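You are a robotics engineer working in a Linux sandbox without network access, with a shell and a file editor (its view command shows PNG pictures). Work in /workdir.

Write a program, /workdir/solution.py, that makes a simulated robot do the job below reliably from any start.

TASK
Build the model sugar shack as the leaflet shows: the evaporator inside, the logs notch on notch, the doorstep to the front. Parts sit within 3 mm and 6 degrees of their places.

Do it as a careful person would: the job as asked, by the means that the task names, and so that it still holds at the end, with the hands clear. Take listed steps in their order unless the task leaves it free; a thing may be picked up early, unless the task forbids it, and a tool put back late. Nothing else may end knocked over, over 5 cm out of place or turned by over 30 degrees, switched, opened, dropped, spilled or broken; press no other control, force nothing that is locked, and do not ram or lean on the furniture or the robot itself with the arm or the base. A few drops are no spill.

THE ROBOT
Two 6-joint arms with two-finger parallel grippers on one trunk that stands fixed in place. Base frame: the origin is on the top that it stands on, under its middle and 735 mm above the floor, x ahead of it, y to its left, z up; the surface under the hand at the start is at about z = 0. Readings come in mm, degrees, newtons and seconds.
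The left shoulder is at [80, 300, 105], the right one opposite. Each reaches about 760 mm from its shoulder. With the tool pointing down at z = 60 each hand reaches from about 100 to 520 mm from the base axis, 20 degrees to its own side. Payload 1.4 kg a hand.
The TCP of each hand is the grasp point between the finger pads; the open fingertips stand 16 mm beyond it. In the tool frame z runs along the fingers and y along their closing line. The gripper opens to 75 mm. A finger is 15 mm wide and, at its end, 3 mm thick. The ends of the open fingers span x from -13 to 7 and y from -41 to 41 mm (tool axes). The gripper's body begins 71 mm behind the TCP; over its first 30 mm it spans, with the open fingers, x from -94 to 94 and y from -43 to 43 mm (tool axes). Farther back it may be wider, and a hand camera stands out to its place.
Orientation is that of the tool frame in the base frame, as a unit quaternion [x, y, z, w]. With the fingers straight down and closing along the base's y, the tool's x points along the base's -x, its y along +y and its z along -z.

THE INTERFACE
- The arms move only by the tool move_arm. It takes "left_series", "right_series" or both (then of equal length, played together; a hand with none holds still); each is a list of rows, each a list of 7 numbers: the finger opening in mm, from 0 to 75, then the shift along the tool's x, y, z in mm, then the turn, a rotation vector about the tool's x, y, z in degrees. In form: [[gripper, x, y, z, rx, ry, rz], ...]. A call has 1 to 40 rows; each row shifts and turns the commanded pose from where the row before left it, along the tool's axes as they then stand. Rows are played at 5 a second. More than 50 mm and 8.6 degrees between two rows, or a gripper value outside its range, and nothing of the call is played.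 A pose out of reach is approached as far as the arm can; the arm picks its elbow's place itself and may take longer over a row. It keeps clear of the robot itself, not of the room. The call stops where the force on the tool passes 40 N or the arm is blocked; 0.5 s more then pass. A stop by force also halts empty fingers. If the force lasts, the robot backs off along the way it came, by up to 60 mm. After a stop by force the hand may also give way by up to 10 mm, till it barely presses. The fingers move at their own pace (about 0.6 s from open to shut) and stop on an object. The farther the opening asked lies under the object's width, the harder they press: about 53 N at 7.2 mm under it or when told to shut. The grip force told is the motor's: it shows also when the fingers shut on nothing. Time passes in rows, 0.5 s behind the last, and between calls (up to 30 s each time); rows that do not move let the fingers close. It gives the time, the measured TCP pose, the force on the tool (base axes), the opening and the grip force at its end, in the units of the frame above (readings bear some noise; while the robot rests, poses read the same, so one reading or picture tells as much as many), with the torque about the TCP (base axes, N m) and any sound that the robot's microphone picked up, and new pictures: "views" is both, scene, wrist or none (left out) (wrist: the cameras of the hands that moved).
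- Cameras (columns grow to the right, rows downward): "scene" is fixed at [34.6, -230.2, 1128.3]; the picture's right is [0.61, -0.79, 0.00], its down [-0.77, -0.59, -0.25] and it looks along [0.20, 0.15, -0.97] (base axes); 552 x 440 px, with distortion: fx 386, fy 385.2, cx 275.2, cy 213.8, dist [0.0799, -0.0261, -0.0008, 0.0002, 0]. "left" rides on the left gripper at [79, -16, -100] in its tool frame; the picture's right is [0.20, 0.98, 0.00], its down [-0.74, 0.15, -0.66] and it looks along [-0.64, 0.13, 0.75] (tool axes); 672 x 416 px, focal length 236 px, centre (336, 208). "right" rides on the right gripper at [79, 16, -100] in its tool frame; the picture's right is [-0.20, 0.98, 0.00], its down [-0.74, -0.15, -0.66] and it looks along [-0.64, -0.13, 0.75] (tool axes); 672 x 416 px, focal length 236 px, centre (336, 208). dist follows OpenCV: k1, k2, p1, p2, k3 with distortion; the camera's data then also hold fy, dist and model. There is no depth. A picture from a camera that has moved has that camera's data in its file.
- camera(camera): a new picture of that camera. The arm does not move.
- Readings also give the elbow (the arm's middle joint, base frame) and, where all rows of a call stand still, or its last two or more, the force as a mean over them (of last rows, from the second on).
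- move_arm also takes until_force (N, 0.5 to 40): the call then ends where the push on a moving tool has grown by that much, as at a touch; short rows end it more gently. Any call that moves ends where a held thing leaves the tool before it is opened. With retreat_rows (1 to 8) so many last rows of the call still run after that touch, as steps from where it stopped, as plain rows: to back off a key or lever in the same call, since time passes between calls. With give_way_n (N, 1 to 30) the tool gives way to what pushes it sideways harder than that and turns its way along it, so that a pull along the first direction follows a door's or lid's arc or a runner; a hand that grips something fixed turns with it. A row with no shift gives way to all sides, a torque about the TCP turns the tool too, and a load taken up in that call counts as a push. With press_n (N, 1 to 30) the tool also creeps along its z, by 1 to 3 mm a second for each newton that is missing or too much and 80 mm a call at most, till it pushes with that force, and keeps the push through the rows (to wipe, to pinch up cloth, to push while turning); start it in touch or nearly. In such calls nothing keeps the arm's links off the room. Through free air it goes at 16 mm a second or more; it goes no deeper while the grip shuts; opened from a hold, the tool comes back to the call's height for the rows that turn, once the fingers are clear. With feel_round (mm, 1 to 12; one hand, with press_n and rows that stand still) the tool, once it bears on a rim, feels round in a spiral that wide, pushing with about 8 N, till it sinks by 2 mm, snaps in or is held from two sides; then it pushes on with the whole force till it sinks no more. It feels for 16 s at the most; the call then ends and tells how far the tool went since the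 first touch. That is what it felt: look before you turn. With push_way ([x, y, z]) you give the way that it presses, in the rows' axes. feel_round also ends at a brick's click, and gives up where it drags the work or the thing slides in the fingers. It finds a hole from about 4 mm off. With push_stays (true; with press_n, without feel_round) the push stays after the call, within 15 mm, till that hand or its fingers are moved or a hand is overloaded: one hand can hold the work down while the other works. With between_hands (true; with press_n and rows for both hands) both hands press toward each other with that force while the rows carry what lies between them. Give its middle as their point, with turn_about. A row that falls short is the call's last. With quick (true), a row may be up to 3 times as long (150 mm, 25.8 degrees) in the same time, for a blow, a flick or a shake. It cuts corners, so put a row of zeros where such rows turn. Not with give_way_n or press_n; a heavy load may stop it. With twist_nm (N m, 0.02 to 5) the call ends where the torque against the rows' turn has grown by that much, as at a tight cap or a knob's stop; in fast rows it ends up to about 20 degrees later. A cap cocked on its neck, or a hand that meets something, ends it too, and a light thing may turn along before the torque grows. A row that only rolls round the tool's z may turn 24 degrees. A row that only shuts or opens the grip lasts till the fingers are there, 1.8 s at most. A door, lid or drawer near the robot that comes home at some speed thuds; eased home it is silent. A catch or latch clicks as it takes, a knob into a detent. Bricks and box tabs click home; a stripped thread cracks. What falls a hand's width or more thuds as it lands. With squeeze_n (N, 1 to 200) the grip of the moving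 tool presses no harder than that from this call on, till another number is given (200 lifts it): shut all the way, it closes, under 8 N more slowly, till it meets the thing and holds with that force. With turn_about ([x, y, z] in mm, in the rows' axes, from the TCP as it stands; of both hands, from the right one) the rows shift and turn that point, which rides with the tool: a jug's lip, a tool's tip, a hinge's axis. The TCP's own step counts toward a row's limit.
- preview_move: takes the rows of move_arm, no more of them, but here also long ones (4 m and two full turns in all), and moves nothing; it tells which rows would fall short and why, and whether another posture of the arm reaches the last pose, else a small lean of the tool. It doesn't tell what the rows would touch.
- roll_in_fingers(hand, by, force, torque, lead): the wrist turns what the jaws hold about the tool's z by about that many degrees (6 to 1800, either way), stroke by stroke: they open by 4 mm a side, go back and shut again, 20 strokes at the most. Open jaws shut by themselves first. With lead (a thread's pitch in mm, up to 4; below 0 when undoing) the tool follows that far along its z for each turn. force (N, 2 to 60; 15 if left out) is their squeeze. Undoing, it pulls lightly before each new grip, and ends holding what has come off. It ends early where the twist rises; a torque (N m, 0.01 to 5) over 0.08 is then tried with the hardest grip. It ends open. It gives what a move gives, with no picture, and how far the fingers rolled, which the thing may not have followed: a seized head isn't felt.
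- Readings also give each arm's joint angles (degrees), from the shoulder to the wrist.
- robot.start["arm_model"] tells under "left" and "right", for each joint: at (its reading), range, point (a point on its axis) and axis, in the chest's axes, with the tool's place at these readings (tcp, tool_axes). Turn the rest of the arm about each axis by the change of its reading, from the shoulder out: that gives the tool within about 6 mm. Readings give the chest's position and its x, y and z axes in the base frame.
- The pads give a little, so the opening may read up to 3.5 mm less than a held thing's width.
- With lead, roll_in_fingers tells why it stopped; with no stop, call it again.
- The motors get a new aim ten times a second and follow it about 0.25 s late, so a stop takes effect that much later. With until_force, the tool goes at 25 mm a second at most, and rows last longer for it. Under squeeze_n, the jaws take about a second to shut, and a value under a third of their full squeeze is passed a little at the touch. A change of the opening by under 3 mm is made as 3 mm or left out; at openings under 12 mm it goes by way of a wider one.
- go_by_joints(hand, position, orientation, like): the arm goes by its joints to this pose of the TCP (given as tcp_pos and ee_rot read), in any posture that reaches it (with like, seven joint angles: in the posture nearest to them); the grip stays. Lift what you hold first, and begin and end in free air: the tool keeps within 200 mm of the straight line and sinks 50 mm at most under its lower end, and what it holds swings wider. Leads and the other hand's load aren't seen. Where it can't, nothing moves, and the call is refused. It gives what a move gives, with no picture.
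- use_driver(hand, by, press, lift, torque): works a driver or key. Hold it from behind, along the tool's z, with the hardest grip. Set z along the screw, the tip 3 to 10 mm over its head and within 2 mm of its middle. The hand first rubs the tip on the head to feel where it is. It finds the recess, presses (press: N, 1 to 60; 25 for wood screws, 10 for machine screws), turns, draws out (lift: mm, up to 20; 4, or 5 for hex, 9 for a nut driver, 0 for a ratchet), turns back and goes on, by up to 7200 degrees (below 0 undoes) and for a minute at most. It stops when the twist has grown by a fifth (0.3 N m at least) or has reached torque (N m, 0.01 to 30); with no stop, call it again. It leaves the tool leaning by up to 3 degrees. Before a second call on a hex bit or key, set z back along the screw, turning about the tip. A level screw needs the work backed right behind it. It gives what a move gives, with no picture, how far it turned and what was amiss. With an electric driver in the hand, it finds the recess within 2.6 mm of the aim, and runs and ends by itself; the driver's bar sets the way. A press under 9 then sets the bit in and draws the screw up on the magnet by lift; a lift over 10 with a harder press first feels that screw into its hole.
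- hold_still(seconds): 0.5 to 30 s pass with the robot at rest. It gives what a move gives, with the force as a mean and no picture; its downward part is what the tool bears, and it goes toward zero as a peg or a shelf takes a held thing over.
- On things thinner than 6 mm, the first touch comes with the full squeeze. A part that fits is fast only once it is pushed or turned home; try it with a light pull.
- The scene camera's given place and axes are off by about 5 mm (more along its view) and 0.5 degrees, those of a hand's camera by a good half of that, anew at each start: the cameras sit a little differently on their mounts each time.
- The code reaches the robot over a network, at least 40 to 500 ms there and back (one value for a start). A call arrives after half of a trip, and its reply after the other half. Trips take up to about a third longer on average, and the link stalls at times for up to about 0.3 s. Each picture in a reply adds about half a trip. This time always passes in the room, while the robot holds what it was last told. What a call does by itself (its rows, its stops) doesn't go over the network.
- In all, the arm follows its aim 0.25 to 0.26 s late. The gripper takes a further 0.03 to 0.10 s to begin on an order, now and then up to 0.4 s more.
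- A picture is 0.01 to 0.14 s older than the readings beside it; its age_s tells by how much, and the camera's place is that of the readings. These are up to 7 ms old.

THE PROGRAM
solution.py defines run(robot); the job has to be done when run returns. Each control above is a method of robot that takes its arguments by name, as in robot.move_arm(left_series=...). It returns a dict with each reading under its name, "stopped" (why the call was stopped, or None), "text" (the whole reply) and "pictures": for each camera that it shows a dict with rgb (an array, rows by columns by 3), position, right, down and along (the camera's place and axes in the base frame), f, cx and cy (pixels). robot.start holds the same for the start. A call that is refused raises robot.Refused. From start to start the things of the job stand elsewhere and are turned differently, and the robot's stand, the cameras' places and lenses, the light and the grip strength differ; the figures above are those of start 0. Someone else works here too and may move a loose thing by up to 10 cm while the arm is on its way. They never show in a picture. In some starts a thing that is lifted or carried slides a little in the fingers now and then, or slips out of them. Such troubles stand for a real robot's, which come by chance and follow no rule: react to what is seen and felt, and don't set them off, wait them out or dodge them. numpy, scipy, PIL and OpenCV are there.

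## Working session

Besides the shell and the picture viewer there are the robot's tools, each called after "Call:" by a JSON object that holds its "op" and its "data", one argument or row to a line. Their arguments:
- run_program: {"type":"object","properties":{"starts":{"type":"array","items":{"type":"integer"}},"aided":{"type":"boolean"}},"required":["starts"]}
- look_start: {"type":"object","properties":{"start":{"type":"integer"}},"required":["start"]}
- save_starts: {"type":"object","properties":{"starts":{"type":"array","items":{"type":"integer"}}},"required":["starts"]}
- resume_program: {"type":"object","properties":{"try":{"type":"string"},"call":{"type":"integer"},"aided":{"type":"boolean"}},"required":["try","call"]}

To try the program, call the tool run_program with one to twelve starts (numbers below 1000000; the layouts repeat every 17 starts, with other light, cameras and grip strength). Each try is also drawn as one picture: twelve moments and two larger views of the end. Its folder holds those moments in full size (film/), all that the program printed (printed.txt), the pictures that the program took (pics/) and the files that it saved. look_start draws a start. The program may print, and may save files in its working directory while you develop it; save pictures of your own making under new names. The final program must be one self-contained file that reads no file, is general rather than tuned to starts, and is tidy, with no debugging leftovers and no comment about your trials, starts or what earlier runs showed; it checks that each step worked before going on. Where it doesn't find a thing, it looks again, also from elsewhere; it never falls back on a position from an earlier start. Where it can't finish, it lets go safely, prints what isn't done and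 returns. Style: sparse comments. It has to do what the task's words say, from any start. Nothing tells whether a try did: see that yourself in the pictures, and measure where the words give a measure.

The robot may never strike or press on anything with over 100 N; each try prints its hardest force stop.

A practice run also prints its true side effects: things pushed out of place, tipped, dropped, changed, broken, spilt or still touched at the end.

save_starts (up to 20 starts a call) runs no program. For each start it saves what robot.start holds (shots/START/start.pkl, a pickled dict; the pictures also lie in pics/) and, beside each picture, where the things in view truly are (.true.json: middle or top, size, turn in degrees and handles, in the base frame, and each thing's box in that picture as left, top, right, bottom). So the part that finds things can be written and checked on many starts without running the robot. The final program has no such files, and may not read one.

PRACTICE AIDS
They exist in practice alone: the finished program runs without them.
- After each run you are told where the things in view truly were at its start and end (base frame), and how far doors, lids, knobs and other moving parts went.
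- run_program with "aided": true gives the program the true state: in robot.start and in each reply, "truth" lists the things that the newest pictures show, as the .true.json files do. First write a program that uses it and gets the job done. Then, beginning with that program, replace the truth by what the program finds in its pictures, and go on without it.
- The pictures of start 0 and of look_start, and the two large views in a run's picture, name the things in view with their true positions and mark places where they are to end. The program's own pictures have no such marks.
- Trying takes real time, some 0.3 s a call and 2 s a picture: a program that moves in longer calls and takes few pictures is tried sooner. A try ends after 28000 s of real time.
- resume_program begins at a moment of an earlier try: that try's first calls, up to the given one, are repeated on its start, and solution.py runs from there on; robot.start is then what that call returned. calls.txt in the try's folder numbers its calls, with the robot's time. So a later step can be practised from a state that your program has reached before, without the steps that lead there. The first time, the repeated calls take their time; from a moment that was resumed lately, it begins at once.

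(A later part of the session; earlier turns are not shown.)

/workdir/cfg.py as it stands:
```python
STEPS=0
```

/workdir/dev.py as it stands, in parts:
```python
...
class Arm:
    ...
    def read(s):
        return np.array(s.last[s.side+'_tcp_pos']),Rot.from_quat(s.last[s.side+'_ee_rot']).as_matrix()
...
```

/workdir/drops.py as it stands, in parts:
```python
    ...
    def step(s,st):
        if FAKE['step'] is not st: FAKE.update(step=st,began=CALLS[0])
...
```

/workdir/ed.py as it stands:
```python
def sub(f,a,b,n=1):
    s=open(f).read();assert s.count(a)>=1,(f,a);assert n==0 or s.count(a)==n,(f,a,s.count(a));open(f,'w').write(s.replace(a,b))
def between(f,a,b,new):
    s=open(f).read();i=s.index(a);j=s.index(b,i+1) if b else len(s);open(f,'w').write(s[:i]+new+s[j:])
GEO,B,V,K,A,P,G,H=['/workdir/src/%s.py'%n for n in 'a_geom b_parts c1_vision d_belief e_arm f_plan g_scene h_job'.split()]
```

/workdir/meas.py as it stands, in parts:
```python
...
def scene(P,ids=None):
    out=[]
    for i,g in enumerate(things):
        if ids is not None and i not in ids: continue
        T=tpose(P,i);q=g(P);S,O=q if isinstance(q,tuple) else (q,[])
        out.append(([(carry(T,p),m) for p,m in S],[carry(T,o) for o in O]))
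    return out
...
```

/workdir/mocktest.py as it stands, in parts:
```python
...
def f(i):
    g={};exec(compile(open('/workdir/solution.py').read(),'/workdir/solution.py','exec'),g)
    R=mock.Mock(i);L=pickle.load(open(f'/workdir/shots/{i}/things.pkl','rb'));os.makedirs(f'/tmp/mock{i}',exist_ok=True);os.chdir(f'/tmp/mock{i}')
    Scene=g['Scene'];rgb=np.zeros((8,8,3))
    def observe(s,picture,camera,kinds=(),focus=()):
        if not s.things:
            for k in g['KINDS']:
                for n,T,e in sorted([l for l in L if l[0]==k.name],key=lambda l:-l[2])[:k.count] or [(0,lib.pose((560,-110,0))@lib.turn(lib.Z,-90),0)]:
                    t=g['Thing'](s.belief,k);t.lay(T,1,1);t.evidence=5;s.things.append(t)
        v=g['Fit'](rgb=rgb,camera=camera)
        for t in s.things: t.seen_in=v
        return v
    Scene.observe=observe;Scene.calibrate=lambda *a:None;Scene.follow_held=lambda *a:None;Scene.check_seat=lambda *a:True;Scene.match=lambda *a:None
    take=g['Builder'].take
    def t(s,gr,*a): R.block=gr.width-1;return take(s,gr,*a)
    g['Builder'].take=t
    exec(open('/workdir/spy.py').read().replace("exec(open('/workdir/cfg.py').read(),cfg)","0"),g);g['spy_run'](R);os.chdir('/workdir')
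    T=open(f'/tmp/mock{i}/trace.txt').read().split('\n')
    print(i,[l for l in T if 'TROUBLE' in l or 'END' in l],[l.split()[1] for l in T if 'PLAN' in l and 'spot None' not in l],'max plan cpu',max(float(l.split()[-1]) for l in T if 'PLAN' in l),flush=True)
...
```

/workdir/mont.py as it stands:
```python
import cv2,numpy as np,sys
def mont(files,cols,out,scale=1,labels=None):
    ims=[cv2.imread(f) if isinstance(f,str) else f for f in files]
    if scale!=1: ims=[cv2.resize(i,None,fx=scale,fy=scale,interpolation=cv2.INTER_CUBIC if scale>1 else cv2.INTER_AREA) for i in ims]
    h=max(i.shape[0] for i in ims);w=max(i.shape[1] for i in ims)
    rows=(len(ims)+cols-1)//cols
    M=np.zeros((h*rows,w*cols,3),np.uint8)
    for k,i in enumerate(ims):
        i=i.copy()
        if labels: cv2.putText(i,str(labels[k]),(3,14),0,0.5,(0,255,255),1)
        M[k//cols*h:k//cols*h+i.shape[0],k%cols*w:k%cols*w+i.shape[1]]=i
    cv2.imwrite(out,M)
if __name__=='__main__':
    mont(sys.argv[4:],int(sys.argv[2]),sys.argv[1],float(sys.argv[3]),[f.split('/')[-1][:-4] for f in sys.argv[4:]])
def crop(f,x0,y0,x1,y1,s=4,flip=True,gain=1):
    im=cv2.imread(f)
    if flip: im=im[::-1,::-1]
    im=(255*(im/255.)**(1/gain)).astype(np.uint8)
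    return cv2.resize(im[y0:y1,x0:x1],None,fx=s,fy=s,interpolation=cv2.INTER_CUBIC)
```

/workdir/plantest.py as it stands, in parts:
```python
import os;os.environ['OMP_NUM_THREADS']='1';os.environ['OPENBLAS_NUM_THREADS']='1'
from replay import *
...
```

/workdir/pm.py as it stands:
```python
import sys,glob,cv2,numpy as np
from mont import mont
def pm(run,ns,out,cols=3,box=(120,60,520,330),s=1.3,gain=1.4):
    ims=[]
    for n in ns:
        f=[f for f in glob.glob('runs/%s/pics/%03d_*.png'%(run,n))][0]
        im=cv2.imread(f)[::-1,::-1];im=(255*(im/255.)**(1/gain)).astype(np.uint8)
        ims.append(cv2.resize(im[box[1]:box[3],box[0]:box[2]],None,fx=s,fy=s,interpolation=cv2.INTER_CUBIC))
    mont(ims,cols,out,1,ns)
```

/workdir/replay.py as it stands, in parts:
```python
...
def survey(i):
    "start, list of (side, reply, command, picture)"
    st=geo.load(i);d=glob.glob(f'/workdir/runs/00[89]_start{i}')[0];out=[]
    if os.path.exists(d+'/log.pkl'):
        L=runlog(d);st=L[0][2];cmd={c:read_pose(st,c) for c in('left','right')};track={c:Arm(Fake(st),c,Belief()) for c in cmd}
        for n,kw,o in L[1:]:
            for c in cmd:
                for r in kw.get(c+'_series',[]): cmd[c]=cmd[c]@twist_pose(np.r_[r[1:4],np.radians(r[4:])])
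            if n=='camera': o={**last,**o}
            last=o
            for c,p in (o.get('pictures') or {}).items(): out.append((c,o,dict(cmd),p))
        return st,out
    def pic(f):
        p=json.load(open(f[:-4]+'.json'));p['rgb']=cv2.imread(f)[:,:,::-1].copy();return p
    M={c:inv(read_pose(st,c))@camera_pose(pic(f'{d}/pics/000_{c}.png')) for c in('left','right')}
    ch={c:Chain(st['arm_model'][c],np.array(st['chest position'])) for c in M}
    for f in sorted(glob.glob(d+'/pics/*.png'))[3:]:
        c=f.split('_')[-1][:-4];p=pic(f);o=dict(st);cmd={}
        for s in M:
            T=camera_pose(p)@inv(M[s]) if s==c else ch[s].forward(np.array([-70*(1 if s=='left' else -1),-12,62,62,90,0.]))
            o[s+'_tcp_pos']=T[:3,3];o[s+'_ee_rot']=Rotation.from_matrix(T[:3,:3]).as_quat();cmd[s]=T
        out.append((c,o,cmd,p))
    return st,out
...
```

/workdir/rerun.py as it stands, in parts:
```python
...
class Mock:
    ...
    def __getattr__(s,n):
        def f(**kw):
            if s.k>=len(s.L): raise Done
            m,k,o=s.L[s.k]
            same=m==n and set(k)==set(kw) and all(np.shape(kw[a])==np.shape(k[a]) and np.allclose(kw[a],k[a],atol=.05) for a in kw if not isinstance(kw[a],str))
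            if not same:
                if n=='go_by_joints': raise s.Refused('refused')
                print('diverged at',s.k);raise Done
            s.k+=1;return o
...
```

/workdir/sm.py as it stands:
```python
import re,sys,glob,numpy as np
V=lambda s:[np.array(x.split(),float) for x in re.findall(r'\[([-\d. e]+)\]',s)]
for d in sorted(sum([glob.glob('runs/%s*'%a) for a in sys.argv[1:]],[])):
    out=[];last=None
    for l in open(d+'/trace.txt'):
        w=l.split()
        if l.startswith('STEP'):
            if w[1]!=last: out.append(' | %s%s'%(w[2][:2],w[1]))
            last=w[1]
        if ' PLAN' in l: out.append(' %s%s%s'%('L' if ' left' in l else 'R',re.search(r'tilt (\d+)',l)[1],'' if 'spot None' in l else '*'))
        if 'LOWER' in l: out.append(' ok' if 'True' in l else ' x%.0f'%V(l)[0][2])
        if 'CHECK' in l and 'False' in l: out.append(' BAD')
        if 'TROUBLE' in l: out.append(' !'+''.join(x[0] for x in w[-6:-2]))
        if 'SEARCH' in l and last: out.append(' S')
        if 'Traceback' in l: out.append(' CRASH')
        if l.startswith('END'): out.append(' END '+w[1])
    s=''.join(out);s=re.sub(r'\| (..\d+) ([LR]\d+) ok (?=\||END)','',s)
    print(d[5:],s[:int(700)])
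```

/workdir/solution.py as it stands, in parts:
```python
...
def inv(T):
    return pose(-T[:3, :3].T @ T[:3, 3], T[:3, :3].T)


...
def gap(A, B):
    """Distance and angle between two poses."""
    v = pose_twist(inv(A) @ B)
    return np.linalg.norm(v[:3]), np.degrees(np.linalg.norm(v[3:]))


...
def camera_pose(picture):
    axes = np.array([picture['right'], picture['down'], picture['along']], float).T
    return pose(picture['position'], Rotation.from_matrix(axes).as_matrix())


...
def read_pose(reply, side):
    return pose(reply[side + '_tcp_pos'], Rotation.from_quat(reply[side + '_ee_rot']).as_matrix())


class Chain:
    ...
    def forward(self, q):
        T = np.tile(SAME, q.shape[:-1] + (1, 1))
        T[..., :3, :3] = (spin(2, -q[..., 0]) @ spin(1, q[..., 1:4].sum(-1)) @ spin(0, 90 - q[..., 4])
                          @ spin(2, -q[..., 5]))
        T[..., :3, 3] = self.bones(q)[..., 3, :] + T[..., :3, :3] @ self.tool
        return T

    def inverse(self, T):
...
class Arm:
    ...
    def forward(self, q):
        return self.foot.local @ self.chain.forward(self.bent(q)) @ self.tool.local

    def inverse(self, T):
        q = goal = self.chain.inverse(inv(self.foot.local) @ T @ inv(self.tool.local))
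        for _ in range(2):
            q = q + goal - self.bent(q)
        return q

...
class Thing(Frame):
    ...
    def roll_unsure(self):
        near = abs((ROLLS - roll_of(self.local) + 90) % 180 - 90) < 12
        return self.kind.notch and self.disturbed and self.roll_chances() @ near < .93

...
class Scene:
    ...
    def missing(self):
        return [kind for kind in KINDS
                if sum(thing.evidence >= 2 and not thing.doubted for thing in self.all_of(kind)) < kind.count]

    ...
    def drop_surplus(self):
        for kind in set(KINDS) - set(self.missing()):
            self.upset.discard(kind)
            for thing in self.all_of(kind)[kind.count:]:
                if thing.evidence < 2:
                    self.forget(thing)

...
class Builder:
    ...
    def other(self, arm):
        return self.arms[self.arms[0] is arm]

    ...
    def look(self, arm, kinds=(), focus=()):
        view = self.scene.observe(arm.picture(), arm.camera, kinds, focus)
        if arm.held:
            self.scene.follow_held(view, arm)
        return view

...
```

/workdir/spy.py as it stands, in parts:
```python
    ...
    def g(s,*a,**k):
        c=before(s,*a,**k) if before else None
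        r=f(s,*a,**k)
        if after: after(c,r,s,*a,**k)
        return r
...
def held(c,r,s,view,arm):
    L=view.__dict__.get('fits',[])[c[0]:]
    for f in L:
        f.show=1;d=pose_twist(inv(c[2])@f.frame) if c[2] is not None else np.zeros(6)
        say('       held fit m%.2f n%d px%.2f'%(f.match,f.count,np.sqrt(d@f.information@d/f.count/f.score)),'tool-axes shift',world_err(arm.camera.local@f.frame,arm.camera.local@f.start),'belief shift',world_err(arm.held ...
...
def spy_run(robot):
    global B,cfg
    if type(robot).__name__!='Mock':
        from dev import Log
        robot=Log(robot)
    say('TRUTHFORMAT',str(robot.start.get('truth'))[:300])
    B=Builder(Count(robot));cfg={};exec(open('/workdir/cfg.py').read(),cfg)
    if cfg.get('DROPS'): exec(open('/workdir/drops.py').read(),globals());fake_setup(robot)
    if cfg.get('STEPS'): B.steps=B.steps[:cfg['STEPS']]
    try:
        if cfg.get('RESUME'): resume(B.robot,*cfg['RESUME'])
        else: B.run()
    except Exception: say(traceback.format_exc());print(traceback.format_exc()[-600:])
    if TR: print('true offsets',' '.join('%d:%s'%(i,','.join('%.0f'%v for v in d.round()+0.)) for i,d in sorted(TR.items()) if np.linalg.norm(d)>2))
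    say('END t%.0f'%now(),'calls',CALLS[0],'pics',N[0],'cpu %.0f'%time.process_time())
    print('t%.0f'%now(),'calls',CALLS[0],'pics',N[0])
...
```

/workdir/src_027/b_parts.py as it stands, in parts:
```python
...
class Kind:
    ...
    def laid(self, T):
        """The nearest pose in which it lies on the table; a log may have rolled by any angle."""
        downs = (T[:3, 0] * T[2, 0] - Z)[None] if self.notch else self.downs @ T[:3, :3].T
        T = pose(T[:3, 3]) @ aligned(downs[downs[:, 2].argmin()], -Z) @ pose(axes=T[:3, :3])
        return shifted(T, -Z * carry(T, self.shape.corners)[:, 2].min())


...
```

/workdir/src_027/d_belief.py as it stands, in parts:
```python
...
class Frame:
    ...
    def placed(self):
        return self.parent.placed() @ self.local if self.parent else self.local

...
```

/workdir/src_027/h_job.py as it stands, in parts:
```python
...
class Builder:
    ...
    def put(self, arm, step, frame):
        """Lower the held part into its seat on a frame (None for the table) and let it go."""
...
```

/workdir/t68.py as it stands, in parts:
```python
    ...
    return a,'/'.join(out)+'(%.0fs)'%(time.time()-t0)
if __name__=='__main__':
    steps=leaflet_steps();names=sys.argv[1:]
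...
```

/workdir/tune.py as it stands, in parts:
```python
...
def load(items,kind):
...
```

```bash
cd /workdir && cat geo.py | head -12; cat snap.py; cat dev.py
```

```text
import numpy as np, json, pickle, cv2
from scipy.spatial.transform import Rotation as Rot
def load(i): return pickle.load(open(f'shots/{i}/start.pkl','rb'))
def ray(p,u,v):
    K=np.array([[p['f'],0,p['cx']],[0,p.get('fy',p['f']),p['cy']],[0,0,1]])
    n=cv2.undistortPoints(np.array([[[u,v]]],float),K,np.array(p.get('dist',[0,0,0,0,0]),float))[0,0]
    return n[0]*np.array(p['right'])+n[1]*np.array(p['down'])+np.array(p['along'])
def hit(p,u,v,z=0):
    d=ray(p,u,v);o=np.array(p['position']);return o+d*(z-o[2])/d[2]
import pickle,numpy as np,glob,io,os,cv2
def dump(g,obj,path):
    names={id(v):k for k,v in g.items() if isinstance(v,(g['Kind'],g['Shape'],type)) and k[0]!='_' and (k.isupper() or k in('Builder','Scene','Thing','Arm','Chain','Frame','Belief','Step','Shape','Kind'))}
    class P(pickle.Pickler):
        def persistent_id(s,o):
            if id(o) in names: return names[id(o)]
            if isinstance(o,g['View']) or type(o).__name__=='Count': return 'none'
    with open(path,'wb') as f: P(f,4).dump(obj)
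def load(g,path):
    class U(pickle.Unpickler):
        def persistent_load(s,k): return None if k=='none' else g[k]
    with open(path,'rb') as f: return U(f).load()
import os, sys, time, pickle, glob
import numpy as np
from scipy.spatial.transform import Rotation as Rot
from kin import *

class Log:
    def __init__(s,robot):
        s.r=robot; s.start=robot.start; s.Refused=robot.Refused; s.f=open('log.pkl','wb'); s.put('start',{},robot.start)
    def put(s,name,kw,o):
        d=dict(o)
        if 'pictures' in d and d['pictures']:
            d['pictures']={c:{**{k:v for k,v in p.items() if k!='rgb'},'sum':int(p['rgb'].sum())} for c,p in d['pictures'].items()}
        pickle.dump((name,kw,d),s.f); s.f.flush()
    def __getattr__(s,n):
        def f(**kw):
            o=getattr(s.r,n)(**kw); s.put(n,kw,o); return o
        return f

class Arm:
    def __init__(s,robot,side):
        s.r=robot;s.side=side;s.last=robot.start
        s.k=Kin(robot.start['arm_model'][side],np.array(robot.start['chest position']))
        s.p,s.R=s.read();s.g=75;s.q=s.k.at.copy()
    def read(s):
        return np.array(s.last[s.side+'_tcp_pos']),Rot.from_quat(s.last[s.side+'_ee_rot']).as_matrix()
    def ok(s,p,R):
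        q,e=s.k.ik(np.array(p,float),R)
        return q if e<.1 and (q>=s.k.rng[:,0]+2).all() and (q<=s.k.rng[:,1]-2).all() and q[2]>30 else None
    def go(s,p,R,views='none',step=30,hold=1,joint=False,quiet=False,**kw):
        p=np.array(p,float)
        q=s.ok(p,R)
        if q is None:
            print('unreachable',s.side,p,s.k.ik(p,R)); return None
        rv=Rot.from_matrix(s.R.T@R).as_rotvec()
        n=int(max(1,np.ceil(np.linalg.norm(p-s.p)/step),np.ceil(np.degrees(np.linalg.norm(rv))/7)))
        way=[(s.p+(p-s.p)*i/n,s.R@Rot.from_rotvec(rv*i/n).as_matrix()) for i in range(1,n+1)]
        if joint or any(s.ok(*w) is None for w in way[:-1]):
            n=int(n*1.4)+1
            way=[s.k.fk(s.q+(q-s.q)*i/n) for i in range(1,n)]+[(p,R)]
        rows=[]
        for a,A in way:
            rows.append([s.g,*(s.R.T@(a-s.p)),*np.degrees(Rot.from_matrix(s.R.T@A).as_rotvec())]);s.p,s.R=a,A
        rows+=[[s.g,0,0,0,0,0,0]]*hold
        s.q=q
        s.last=s.r.move_arm(**{s.side+'_series':[[float(x) for x in r] for r in rows]},views=views,**kw)
        a,A=s.read()
        if not quiet: print(s.side[0],s.last['time_s'],p.round(1),'err',(a-p).round(1),np.degrees(Rot.from_matrix(A@R.T).as_rotvec()).round(1),'F',s.last[s.side+'_force'],s.last['stopped'],'dq',(np.array(s.last[s.side+'_joint angles'])[[0,1,3,4,5,6]]-q).round(1))
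        return s.last
    def look(s,at,dist,az,el,off=15,roll=0,views='wrist'):
        "camera at dist from the point; az: heading of view; el: view angle from the vertical; off: angle from tool z"
        d=np.array([np.sin(np.radians(el))*np.cos(np.radians(az)),np.sin(np.radians(el))*np.sin(np.radians(az)),-np.cos(np.radians(el))])
        R=down(az,el-off)@Rot.from_euler('z',roll,degrees=True).as_matrix()
        p=np.array(at)-dist*d-R@np.array([79,-16 if s.side=='left' else 16,-100])
        return p,R

def hand_pts(side,g=75):
    P=[]
    for sg in (-1,1):
        for z in np.linspace(16,-71,9):
            t=(16-z)/87
            for x in (-8-15*t,7+15*t):
                for y in (g/2,g/2+3+30*t): P.append([x,sg*y,z])
    for x in (-30,0,30):
        for y in np.linspace(-70,70,7):
            for z in (-71,-100): P.append([x,y,z])
    for z in (-130,-160,-190,-220):
        for a in range(8): P.append([40*np.cos(a*np.pi/4),40*np.sin(a*np.pi/4),z])
    c=np.array([79,-16 if side=='left' else 16,-100])
    for d in np.array(np.meshgrid([-1,1],[-1,1],[-1,1])).reshape(3,-1).T: P.append(c+15*d)
    return np.array(P,float)
def clear(A,p,R,obs):
    W=hand_pts(A.side,A.g)@R.T+p
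    m=W[:,2].min()
    for x,y,r,h in obs:
        d=np.maximum(np.hypot(W[:,0]-x,W[:,1]-y)-r,W[:,2]-h); m=min(m,d.min())
    return m
def high(A,p,R,z=235):
    az=np.degrees(np.arctan2(p[1]-A.k.pt[0][1],p[0]-60));r=np.clip(np.hypot(p[1]-A.k.pt[0][1],p[0]-60),280,480)
    return np.array([60+r*np.cos(np.radians(az)),A.k.pt[0][1]+r*np.sin(np.radians(az)),z]),down(az,45)
def path_clear(A,a,b,obs):
    rv=Rot.from_matrix(a[1].T@b[1]).as_rotvec()
    W=[(a[0]+(b[0]-a[0])*t,a[1]@Rot.from_rotvec(rv*t).as_matrix()) for t in np.linspace(0,1,12)]
    if any(A.ok(*w) is None for w in W): return -1
    return min(clear(A,*w,obs) for w in W)
```

```bash
cd /workdir && cat > ghost.py <<'EOF'
"replay the pictures of a plain try through the program, with a mock arm between the pictures"
import os,sys;os.environ['OMP_NUM_THREADS']='1';os.environ['OPENBLAS_NUM_THREADS']='1'
sys.path.insert(0,'/workdir')
import mock,lib,pickle,numpy as np,cv2,glob,json
from multiprocessing import Pool
class Done(BaseException): pass
class Mock(mock.Mock):
    def __init__(s,d):
        super().__init__(int(d.split('start')[-1]));s.k=0
        s.files=sorted(glob.glob(d+'/pics/*.png'),key=lambda f:int(os.path.basename(f).split('_')[0]))[3:]
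        s.M={c:lib.inv(lib.read_pose(s.start,c))@lib.camera_pose(s.start['pictures'][c]) for c in s.cmd}
        for c in s.start['pictures']: s.start['pictures'][c]['rgb']=cv2.imread(d+'/pics/000_%s.png'%c)[:,:,::-1].copy()
    def peek(s):
        if s.k>=len(s.files): raise Done
        f=s.files[s.k];p=json.load(open(f[:-4]+'.json'));c=f.split('_')[-1][:-4]
        return f,p,c,s.ch[c].inverse(lib.camera_pose(p)@lib.inv(s.M[c]))
    def reply(s,cams=()):
        if not cams: return super().reply()
        f,p,c,q=s.peek();d=lib.gap(s.ch[c].forward(q),s.ch[c].forward(s.q[c]))
        s.g_['say']('  PIC',os.path.basename(f),'off %.0f mm %.0f deg'%d,'' if c in cams else 'OTHER ARM')
        if c not in cams or (d[0]>s.far or d[1]>s.far/2) and not s.forced: print('diverged at',f,d);raise Done
        s.k+=1;s.cmd[c]=s.ch[c].forward(q);s.q[c]=q;s.g_['B'].arms[c=='right'].aim=q;o=super().reply()
        p['rgb']=cv2.imread(f)[:,:,::-1].copy();o['pictures']={c:p};return o
def f(d):
    d=os.path.abspath(d);R=Mock(d);R.far=float(os.environ.get('FAR',60));R.forced=0;g={};R.g_=g
    exec(compile(open(os.environ.get('SOL',d+'/solution.py')).read(),'sol','exec'),g);os.chdir(d)
    take=g['Builder'].take
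    def t(s,gr,*a): R.block=gr.width-1;return take(s,gr,*a)
    g['Builder'].take=t
    def forced(s,kinds,test):
        R.forced=1
        while test(R.peek()[1]):
            _,p,c,q=R.peek();arm=s.arms[c=='right'];o=s.other(arm)
            for a,x in ((arm,q),(o,o.parking)): R.cmd[a.side]=a.chain.forward(x);R.q[a.side]=a.aim=x;a.take(R.reply())
            if not arm.held: arm.opening=R.g[c]=75.
            s.look(arm,set(kinds)&set(s.scene.missing()))
        R.forced=0
    def search(s,kinds,*a): forced(s,kinds,lambda p:p['position'][2]>290);s.scene.drop_surplus()
    g['Builder'].search=search
    def inspect(s,log):
        for _ in range(4):
            if log not in s.scene.things or log.doubted or not log.roll_unsure(): break
            n=[0]
            forced(s,(),lambda p:p['position'][2]>165 and (n.__setitem__(0,n[0]+1) or n[0]<2))
        log.disturbed=False
    g['Builder'].inspect=inspect
    exec(open('/workdir/spy.py').read().replace("exec(open('/workdir/cfg.py').read(),cfg)","0"),g)
    try: g['spy_run'](R)
    except Done: pass
    print(d,R.k,len(R.files),flush=True)
if __name__=='__main__':
    with Pool(2,maxtasksperchild=1) as p: p.map(f,[os.path.abspath(a) for a in sys.argv[1:]],1)
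EOF
time timeout 570 python3 ghost.py runs/027_start103 runs/027_start100
```

```text
diverged at /workdir/runs/027_start100/pics/086_right.png (np.float64(85.50030517401396), np.float64(26.544329401311007))
/workdir/runs/027_start100 15 195
diverged at /workdir/runs/027_start103/pics/214_left.png (np.float64(88.53164827052187), np.float64(2.8735450377059464))
/workdir/runs/027_start103 33 296
real	0m47.641s
user	1m8.414s
sys	0m0.668s
```

```bash
cd /workdir && python3 - <<'EOF'
from ed import sub
sub('ghost.py',"    exec(open('/workdir/spy.py')","""    init=g['Site'].__init__;first=[0]
    def site(s,arms,kind,places,taking,*a):
        init(s,arms,kind,places,taking,*a)
        if taking and all(t is not None and np.allclose(T,t.placed()) for T,t in places):
            P=[]
            for j in range(2): R.k+=j;P.append(R.peek());R.k-=j
            _,p,c,q=P[1] if P[0][2]==P[1][2] and np.linalg.norm(np.subtract(P[0][1]['position'],P[1][1]['position']))<40 else P[0]
            arm=arms[c=='right'];W=arm.forward(q)
            for i,(T,t) in enumerate(places):
                U=T@s.grasps;d=np.linalg.norm((U-W)[:,:2,3],axis=1);a=np.degrees(np.linalg.norm((U-W)[:,:3,:3],axis=(1,2))/2**.5)
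                bad=np.where((d>(7 if p is P[1][1] else 25))|(a>6),np.inf,0);s.costs[i]+=np.concatenate([bad if x is arm else bad+np.inf for x in arms])
            s.least=s.costs.min(0)
    g['Site'].__init__=site
    exec(open('/workdir/spy.py')""")
EOF
time timeout 570 python3 ghost.py runs/027_start103 runs/027_start100
```

```text
diverged at /workdir/runs/027_start100/pics/086_right.png (np.float64(85.50030517401396), np.float64(26.544329401311007))
/workdir/runs/027_start100 15 195
the long log does not go into its place
the long log does not go into its place
the left arm stopped: it fell short
diverged at /workdir/runs/027_start103/pics/832_left.png (np.float64(142.45552327770903), np.float64(168.13900733667546))
/workdir/runs/027_start103 126 296
real	2m16.522s
user	2m30.839s
sys	0m0.869s
```

```bash
cd /workdir && awk '/STEP 13/{c++} c==1' runs/027_start103/trace.txt | grep -v nudge | cut -c1-210 | head -48; grep -B3 -A3 'STEP 13' runs/027_start103/trace.txt | head -4 | cut -c1-200
```

```text
STEP 13 long log t527 call 552
 PLAN long log left cost 1.1 at [204. 255.   9.] grasp [-22.   0.  12.] w 18 18.0 tilt 0 spot None cpu 0.2
  travel left t531 3 to [219. 239.  44.] q [ 28. -11. 134.  57.  89. -22.] err [ 0.26 -0.1   0.55]
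  grip 38.0 -> 38.0 0
  PIC 623_left.png off 4 mm 1 deg 
  look #97 left call 556 shift [-2.42  1.53 -4.45  0.18  0.55  0.32] lea0.94 bar0.92 gab0.96 lon0.86 + [] - [] ? []
  grip 8 -> 17 0
  PIC 634_left.png off 2 mm 0 deg 
       held fit m0.80 n192 px0.00 tool-axes shift [-0.4   0.41  0.25 -0.22 -0.14  0.17] belief shift [-0.28  0.32  0.16 -0.21 -0.09  0.16]
       held fit m0.90 n192 px0.00 tool-axes shift [-0.69  0.29 -0.39 -0.18 -1.65  0.45] belief shift [-0.28  0.32  0.16 -0.21 -0.09  0.16]
       held fit m0.91 n192 px0.00 tool-axes shift [-0.72  0.29 -0.32 -0.3  -1.74  0.49] belief shift [-0.28  0.32  0.16 -0.21 -0.09  0.16]
  look #98 left call 569 shift [-0.74  0.09 -1.71  0.12 -0.04 -0.35] lea0.92 bar0.94 gab0.96 lon0.80 + [] - [] ? []
 PUT call 569
  travel left t546 3 to [370. 100. 112.] q [ 38.  28.  72.  79.  89. -46.] err [ 0.25 -0.04  1.94]
  PIC 638_left.png off 3 mm 1 deg 
       held fit m0.55 n192 px2.73 tool-axes shift [ 0.05 -0.81 -0.38 -0.01  0.08 -1.04] belief shift [ -1.88  -0.28   5.24   0.1  -12.24  -0.26]
       held fit m0.84 n174 px6.29 tool-axes shift [ -1.84  -0.37   5.32   0.12 -12.36  -0.31] belief shift [ -1.88  -0.28   5.24   0.1  -12.24  -0.26]
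       held fit m0.86 n174 px6.43 tool-axes shift [ -1.35  -0.53   4.81   0.24 -12.37  -0.31] belief shift [ -1.88  -0.28   5.24   0.1  -12.24  -0.26]
  look #99 left call 572 shift [ 1.3   1.75 -2.36  0.67  0.15  0.44] lea0.81 roo0.89 bar0.88 lon0.84 + [] - [] ? []
       base shift rel tool [-0.65 -3.09  2.11 -0.67 -0.14 -0.42]
  travel left t553 1 to [365. 145. 113.] q [ 15.   5. 105.  64.  78. 112.] err [ 0.39 -0.32  2.01]
  PIC 641_left.png off 2 mm 1 deg 
       held fit m0.86 n176 px0.46 tool-axes shift [ 0.07 -0.02 -0.08 -0.12 -0.19  0.22] belief shift [ 0.02  0.01 -0.15 -0.07 -0.08  0.15]
       held fit m0.87 n177 px0.46 tool-axes shift [-0.06 -0.01 -0.24 -0.06  0.1   0.15] belief shift [ 0.02  0.01 -0.15 -0.07 -0.08  0.15]
       held fit m0.88 n176 px0.51 tool-axes shift [ 0.65 -0.06 -0.18 -0.1  -0.62  0.31] belief shift [ 0.02  0.01 -0.15 -0.07 -0.08  0.15]
  look #100 left call 575 shift [-1.07  0.53 -1.54  0.46 -0.09  0.03] lea1.00 lon0.86 + [] - [] ? []
  PIC 644_left.png off 2 mm 0 deg 
       held fit m0.80 n176 px0.18 tool-axes shift [ 0.33 -0.13 -0.33  0.06  0.02 -0.  ] belief shift [0. 0. 0. 0. 0. 0.]
       held fit m0.80 n176 px0.23 tool-axes shift [ 0.47 -0.12 -0.39  0.08 -0.01 -0.01] belief shift [0. 0. 0. 0. 0. 0.]
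       held fit m0.82 n173 px0.16 tool-axes shift [ 0.29 -0.15 -0.41  0.13  0.14 -0.01] belief shift [0. 0. 0. 0. 0. 0.]
  look #101 left call 578 shift [ 0.02 -1.79 -0.72 -0.15  0.19 -0.05] lea1.00 + [] - [] ? []
  felt -0.2 err [ 0.29 -0.02 -0.19  0.   -0.09 -0.01]
  PIC 655_left.png off 9 mm 1 deg 
       held fit m0.84 n176 px0.25 tool-axes shift [ 0.31 -0.15 -0.27  0.06  0.03 -0.04] belief shift [0. 0. 0. 0. 0. 0.]
       held fit m0.84 n176 px0.30 tool-axes shift [ 0.57 -0.14 -0.27  0.08 -0.17 -0.03] belief shift [0. 0. 0. 0. 0. 0.]
       held fit m0.84 n171 px0.39 tool-axes shift [ 1.76 -0.29 -0.76  0.17 -0.65  0.09] belief shift [0. 0. 0. 0. 0. 0.]
  look #102 left call 590 shift [ 0.01 -1.3   7.73 -0.5  -0.14  0.06] lea0.92 + [] - [] ? []
  LOWER False err [ 0.3  -1.31  8.45] [ 7.54 -0.49 -0.22  0.05]
  PIC 658_left.png off 1 mm 0 deg 
       held fit m0.80 n176 px0.22 tool-axes shift [ 0.42 -0.14 -0.21  0.02 -0.09 -0.  ] belief shift [0. 0. 0. 0. 0. 0.]
       held fit m0.79 n176 px0.26 tool-axes shift [ 0.6  -0.11 -0.12  0.03 -0.32  0.01] belief shift [0. 0. 0. 0. 0. 0.]
       held fit m0.80 n171 px0.37 tool-axes shift [ 1.73 -0.27 -0.62  0.12 -0.72  0.12] belief shift [0. 0. 0. 0. 0. 0.]
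  look #103 left call 593 shift [-0.72  0.45 -0.15  0.1   0.15  0.  ] lea0.92 + [] - [] ? []
  felt -0.2 err [-0.02  0.01 -0.28 -0.05  0.04  0.09]
  PIC 669_left.png off 7 mm 1 deg 
       held fit m0.87 n177 px0.38 tool-axes shift [ 0.45 -0.22 -0.42  0.13  0.11 -0.09] belief shift [0. 0. 0. 0. 0. 0.]
       held fit m0.86 n177 px0.40 tool-axes shift [ 0.61 -0.19 -0.4   0.14 -0.02 -0.08] belief shift [0. 0. 0. 0. 0. 0.]
       held fit m0.87 n176 px0.44 tool-axes shift [ 0.72 -0.28 -0.78  0.26  0.3  -0.1 ] belief shift [0. 0. 0. 0. 0. 0.]
  CHECK True m0.80 s0.248 n237 share 1.0 [ 0.14 -0.57 -1.31  1.1  -0.87 -0.39]
  CHECK True m0.72 s0.214 n237 share 1.0 [-5.63 -2.85  6.19 -1.72  2.94  0.26]
  SEATS 9:-0.4,-0.7,-0.3 10:1.0,-0.9,-0.3 11:0.1,-0.9,-0.3 12:-0.5,-0.6,-0.6
STEP 13 long log t527 call 552
```

```bash
cd /workdir && tail -12 runs/027_start100/trace.txt | cut -c1-250; cat > pl.py <<'EOF'
import glob,json,os,sys
out=[]
for f in sorted(glob.glob('runs/%s/pics/*.json'%sys.argv[1]),key=lambda f:int(os.path.basename(f).split('_')[0])):
    j=json.load(open(f));n=int(os.path.basename(f).split('_')[0])
    if int(sys.argv[2])<=n<=int(sys.argv[3]): out.append('%s%s(%d,%d,%d)'%(n,os.path.basename(f).split('_')[1][0],*j['position']))
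print(' '.join(out))
EOF
python3 pl.py 027_start100 0 2000
```

```text
   nudge z58.4 err [-0.05  0.14  1.04  0.07 -0.08  0.  ] dq [-0.03 -0.15 -0.09  0.13  0.   -0.03] lag [ 0.03 -0.55 -0.6   0.46 -0.    0.03]
   nudge z66.2 err [-0.06  0.23  1.19  0.04 -0.04 -0.  ] dq [-0.04 -0.1  -0.18  0.22  0.   -0.04] lag [ 0.04 -0.62 -0.58  0.38 -0.    0.04]
  PIC 082_right.png off 3 mm 1 deg 
       held fit m0.93 n185 px0.00 tool-axes shift [-2.06 -0.14 -1.05  0.03  0.02  0.02] belief shift [-1.61 -0.06 -1.13  0.03 -0.12  0.03]
       held fit m0.94 n183 px0.00 tool-axes shift [-2.02 -0.06 -1.52  0.05 -0.43 -0.01] belief shift [-1.61 -0.06 -1.13  0.03 -0.12  0.03]
       held fit m0.95 n182 px0.00 tool-axes shift [-2.07 -0.08 -1.4   0.04 -0.36  0.  ] belief shift [-1.61 -0.06 -1.13  0.03 -0.12  0.03]
  look #15 right call 36 shift [-1.18  0.2  -2.11 -0.09  0.33 -0.1 ] lea0.94 bas0.90 cup0.98 bar1.00 gab0.98 eva0.96 lon0.97 lon0.94 doo0.93 + [] - [] ? []
       base shift rel tool [ 1.32  0.9   3.16  0.06 -0.38  0.15]
 PUT call 36
   nudge z65.0 err [ 0.38  0.79  1.56  0.22 -0.11  0.02] dq [-0.   -0.11 -0.25  0.12  0.01  0.01] lag [-0.18 -0.59 -0.51  0.41 -0.39  0.35]
  travel right t40 1 to [208. -47.  67.] q [-62.  16. 100.  65.  88.  17.] err [0.38 0.79 1.56]
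  PIC 086_right.png off 86 mm 27 deg 
0l(317,280,229) 0s(65,280,1123) 0r(311,-205,227) 11r(234,-99,320) 15r(129,-59,360) 19r(85,86,347) 23r(201,95,444) 27r(443,-248,331) 31r(298,-475,385) 34r(211,-433,329) 38r(264,-448,343) 42r(195,-450,405) 48l(328,431,353) 52l(399,356,350) 56l(392,364,344) 60l(333,223,344) 68r(167,-108,177) 82r(167,-107,164) 86r(148,-179,171) 101r(148,-178,186) 110l(97,-2,146) 124l(96,-3,138) 128l(344,-27,149) 131l(343,-27,140) 146l(343,-27,126) 155l(344,-26,161) 163r(343,-335,176) 174r(343,-334,171) 178r(385,85,170) 184r(381,86,164) 200r(383,86,152) 208r(384,85,187) 215l(240,361,138) 227l(237,359,140) 230l(301,22,163) 233l(300,22,152) 248l(300,22,141) 257l(301,22,171) 261l(453,422,190) 264l(361,300,194) 268l(331,641,225) 271l(317,225,187) 276l(243,397,163) 286l(243,396,162) 290l(436,-9,186) 294l(435,-11,179) 308l(435,-11,168) 317l(436,-9,198) 321l(496,349,125) 333l(496,349,127) 336l(308,87,157) 341l(310,86,148) 354l(310,86,136) 361l(310,86,159) 365l(275,400,111) 370l(220,199,345) 373l(195,214,382) 376l(477,110,218) 380l(-25,157,161) 383l(210,192,189) 386l(165,257,160) 389l(341,167,179) 393l(451,399,111) 404l(451,399,113) 407l(353,156,174) 414l(354,157,133) 425l(354,157,121) 432l(354,157,145) 436l(234,448,139) 449l(236,447,142) 452l(301,22,182) 455l(301,22,170) 467l(301,22,161) 475l(301,23,183) 479l(406,412,106) 493l(404,410,111) 497l(310,-91,153) 502l(311,-92,143) 516l(312,-91,134) 523l(311,-91,155) 528l(335,335,128) 538l(335,335,129) 541l(311,86,179) 544l(310,87,169) 557l(310,87,159) 565l(310,87,180) 569l(159,312,132) 582l(160,310,134) 585l(362,142,182) 591l(360,141,163) 602l(360,141,153) 609l(360,142,176) 613l(393,359,127) 624l(393,358,129) 627l(284,14,187) 631l(285,14,175) 644l(285,15,165) 651l(285,16,188) 655l(363,431,130) 664l(362,427,129) 668l(319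,-69,191) 672l(319,-68,183) 685l(319,-68,170) 692l(317,-64,193) 696l(394,332,128) 705l(394,334,129) 709l(310,88,196) 713l(310,87,188) 726l(310,86,176) 733l(310,87,198) 737l(254,238,124) 749l(255,238,127) 752l(341,98,187) 755l(341,98,176) 764l(341,98,167) 767l(342,97,175) 776l(343,98,168) 779l(343,99,177) 794l(345,97,167) 797l(345,97,175) 811l(343,99,167) 814l(342,99,178) 827l(345,98,167) 830l(344,99,175) 844l(344,97,167) 851l(343,96,185) 855l(344,97,177) 866l(345,97,167) 869l(344,97,174) 884l(345,97,168) 887l(344,97,175) 898l(346,96,169) 901l(346,96,179) 913l(345,98,167) 916l(345,98,177) 929l(347,98,168) 932l(347,98,175) 944l(345,97,168) 952l(280,146,117) 966l(279,137,117) 970l(417,219,211) 973l(206,60,205) 977l(310,185,144) 988l(309,186,143) 992l(335,60,192) 995l(335,60,182) 1009l(335,62,170) 1016l(324,58,187) 1022r(240,-126,131) 1033r(242,-125,112) 1036r(251,37,191) 1040r(249,36,178) 1050r(249,36,171) 1053r(250,36,183) 1069r(251,36,171) 1072r(251,35,176) 1085r(252,37,170) 1088r(252,37,178) 1102r(250,36,168) 1112r(252,35,210) 1116r(185,-477,144) 1129r(183,-477,125) 1132r(309,-54,197) 1135r(309,-54,184) 1146r(308,-54,174) 1155r(308,-55,218) 1159r(510,-204,209) 1172r(512,-206,206) 1175r(402,42,284) 1177r(402,43,275) 1191r(402,43,262) 1199r(402,42,293) 1203r(399,-360,153) 1217r(399,-359,150) 1222r(262,43,165) 1237r(261,44,175) 1244l(81,56,106) 1256l(80,56,94) 1259l(333,121,228) 1262l(334,121,219) 1278l(335,121,206) 1287l(335,121,241) 1293r(237,-343,193) 1303r(237,-342,188) 1306r(442,-27,187) 1310r(440,-21,181) 1325r(439,-20,168) 1334r(440,-22,221) 1338r(423,-348,247) 1354r(430,-371,199) 1357r(282,130,202) 1373r(260,132,243) 1380l(257,143,249) 1392l(245,125,235) 1395l(364,87,256) 1398l(369,76,239) 1412l(368,77,227) 1421l(371,100,265)
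```

Call:
{"op": "save_starts", "data": {
  "starts": [107,111,106]
}}

```text
shots/107: start.pkl, pics/000_scene.true.json, pics/000_right.true.json, pics/000_left.true.json
shots/111: start.pkl, pics/000_scene.true.json, pics/000_right.true.json, pics/000_left.true.json
shots/106: start.pkl, pics/000_scene.true.json, pics/000_right.true.json, pics/000_left.true.json
```

```bash
cd /workdir && python3 - <<'EOF'
from ed import sub
sub('ghost.py',"    exec(open('/workdir/spy.py')","""    put=g['Builder'].put
    def p_(s,arm,step,frame):
        if frame is None: step.seat=step.kind.laid(arm.forward(R.peek()[3])@arm.held.local)
        return put(s,arm,step,frame)
    g['Builder'].put=p_
    exec(open('/workdir/spy.py')""")
EOF
python3 -c "
from pm import pm
pm('027_start100',[733,749,752,764,794,827,929,995,1009],'/tmp/a.png',3,(130,100,560,416),1.2)"
(FAR=100 timeout 1500 python3 ghost.py runs/027_start100 runs/027_start102 runs/027_start109 runs/027_start107 > /tmp/g.txt 2>&1 &) ; sleep 200; cat /tmp/g.txt
```

```text
(no output)
```

View /tmp/a.png

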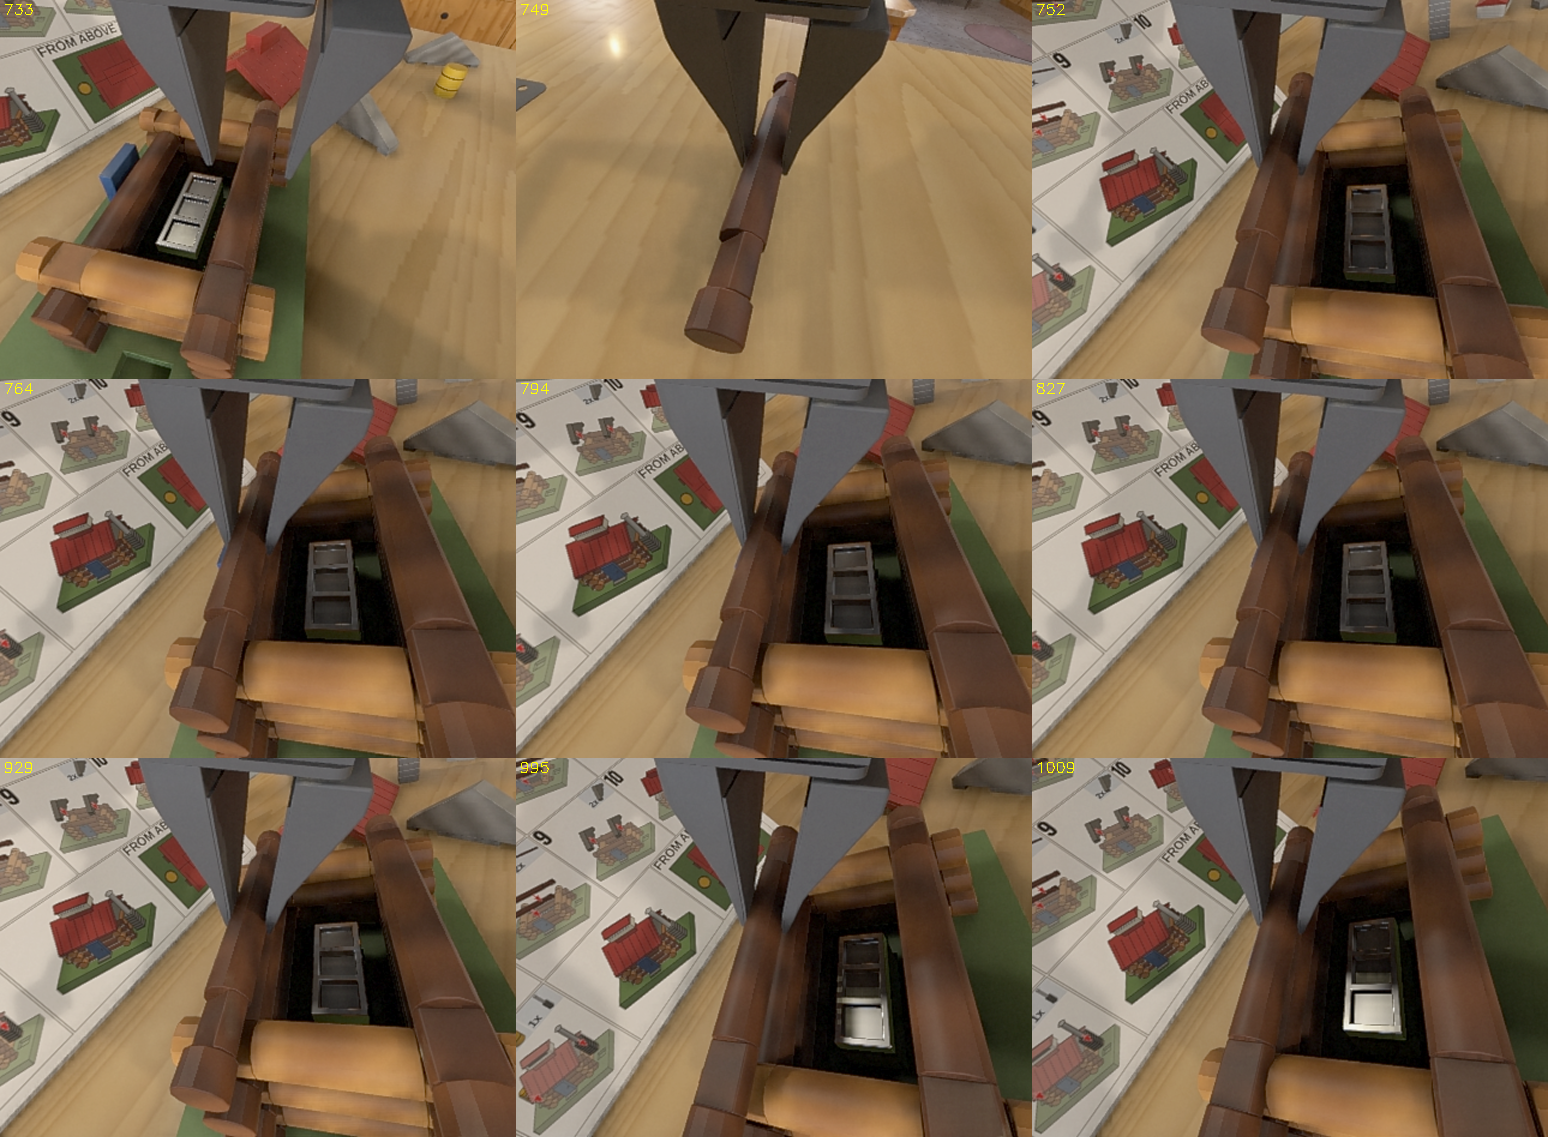

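```bash
cd /workdir && sleep 100; cat /tmp/g.txt; python3 sm.py 027_start100 027_start102 027_start109 027_start107 2>&1 | tail -5; python3 pl.py 027_start102 60 420;  python3 pl.py 027_start109 900 1420
```

```text
the evaporator does not go into its place
the evaporator does not go into its place
The sugar shack is built.
t1088 calls 1113 pics 169
/workdir/runs/027_start102 169 169
the long log is not where it was
no hand can bring the long log to its place
no hand can bring the long log to its place
no hand can bring the long log to its place
no hand can bring the long log to its place
no hand can bring the long log to its place
no hand can bring the long log to its place
no hand can bring the long log to its place
no hand can bring the long log to its place
no hand can bring the long log to its place
no hand can bring the long log to its place
no hand can bring the long log to its place
no hand can bring the long log to its place
no hand can bring the long log to its place
Not in place: long log, short log, short log, long log, long log, short log, short log, long log, long log, gable, gable, roof, cupola, barrel, chimney
t292 calls 280 pics 55
/workdir/runs/027_start100 55 195
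no hand can bring the door to its place
no hand can bring the door to its place
no hand can bring the door to its place
no hand can bring the door to its place
no hand can bring the door to its place
no hand can bring the door to its place
no hand can bring the door to its place
no hand can bring the door to its place
no hand can bring the door to its place
no hand can bring the door to its place
no hand can bring the door to its place
no hand can bring the door to its place
no hand can bring the door to its place
no hand can bring the door to its place
Not in place: door, evaporator, short log, short log, long log, long log, short log, short log, long log, long log, short log, short log, long log, long log, gable, gable, roof, cupola, barrel, chimney
t15 calls 15 pics 9
/workdir/runs/027_start109 9 163
diverged at /workdir/runs/027_start107/pics/284_left.png (np.float64(2.587777359601653), np.float64(179.8958362328284))
/workdir/runs/027_start107 57 188
027_start100  | do0 R0* L20 ok | lo5 L20 !nwiw S !ltip !ltip !ltip !ltip !ltip !ltip !ltip !ltip !ltip !ltip !ltip !ltip !ltip END t292
027_start102  | ev1 R20 x6 x5 x7 x5 x5 x5 !giip S x7 x5 x6 x6 x6 x5 !giip L0 ok | ch19 R20* L20 ok END t1088
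027_start107  | sh2 L0
027_start109  | do0 !dtip !dtip !dtip !dtip !dtip !dtip !dtip !dtip !dtip !dtip !dtip !dtip !dtip !dtip END t15
63l(345,522,338) 67l(258,349,422) 75r(154,-140,164) 89r(155,-140,151) 92r(318,-64,166) 96r(317,-64,158) 112r(317,-64,144) 121r(317,-65,181) 126r(352,-332,126) 138r(351,-330,119) 142r(230,96,136) 149r(230,94,127) 164r(232,94,115) 166r(222,96,110) 176r(222,95,104) 179r(223,95,112) 188r(225,95,105) 191r(225,95,113) 205r(222,96,104) 207r(221,95,109) 224r(222,97,104) 226r(224,96,111) 240r(223,94,104) 249l(244,526,340) 255r(223,94,120) 258r(223,95,111) 268r(224,95,104) 271r(223,95,113) 285r(222,96,104) 287r(223,95,109) 298r(224,95,105) 300r(222,95,103) 316r(220,96,99) 318r(220,95,108) 329r(222,96,99) 332r(222,96,108) 341r(221,95,99) 347r(163,-3,96) 363r(174,-4,129) 370l(201,-51,158) 380l(200,-50,155) 383l(262,53,164) 390l(263,53,156) 398l(264,52,143) 406l(264,53,173) 411l(189,470,140) 420l(188,469,142)
904l(187,64,209) 912l(186,65,239) 916l(414,125,123) 927l(413,126,111) 930l(200,55,246) 933l(202,53,240) 947l(202,54,227) 956l(202,54,263) 962r(350,-189,193) 966r(264,-137,335) 970r(329,-224,199) 987r(330,-224,202) 991r(239,52,195) 995r(238,52,186) 1008r(238,52,173) 1017r(239,51,228) 1022r(255,-396,258) 1035r(271,-373,234) 1038r(393,-11,254) 1045l(376,107,364) 1050r(392,-11,252) 1055l(295,66,363) 1060r(254,-318,227) 1076r(247,-297,254) 1081r(165,-355,234) 1092r(165,-355,227) 1095r(292,-95,242) 1100l(222,36,363) 1105r(293,-94,242) 1110r(288,-90,233) 1123r(287,-89,220) 1132r(288,-89,248)
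```

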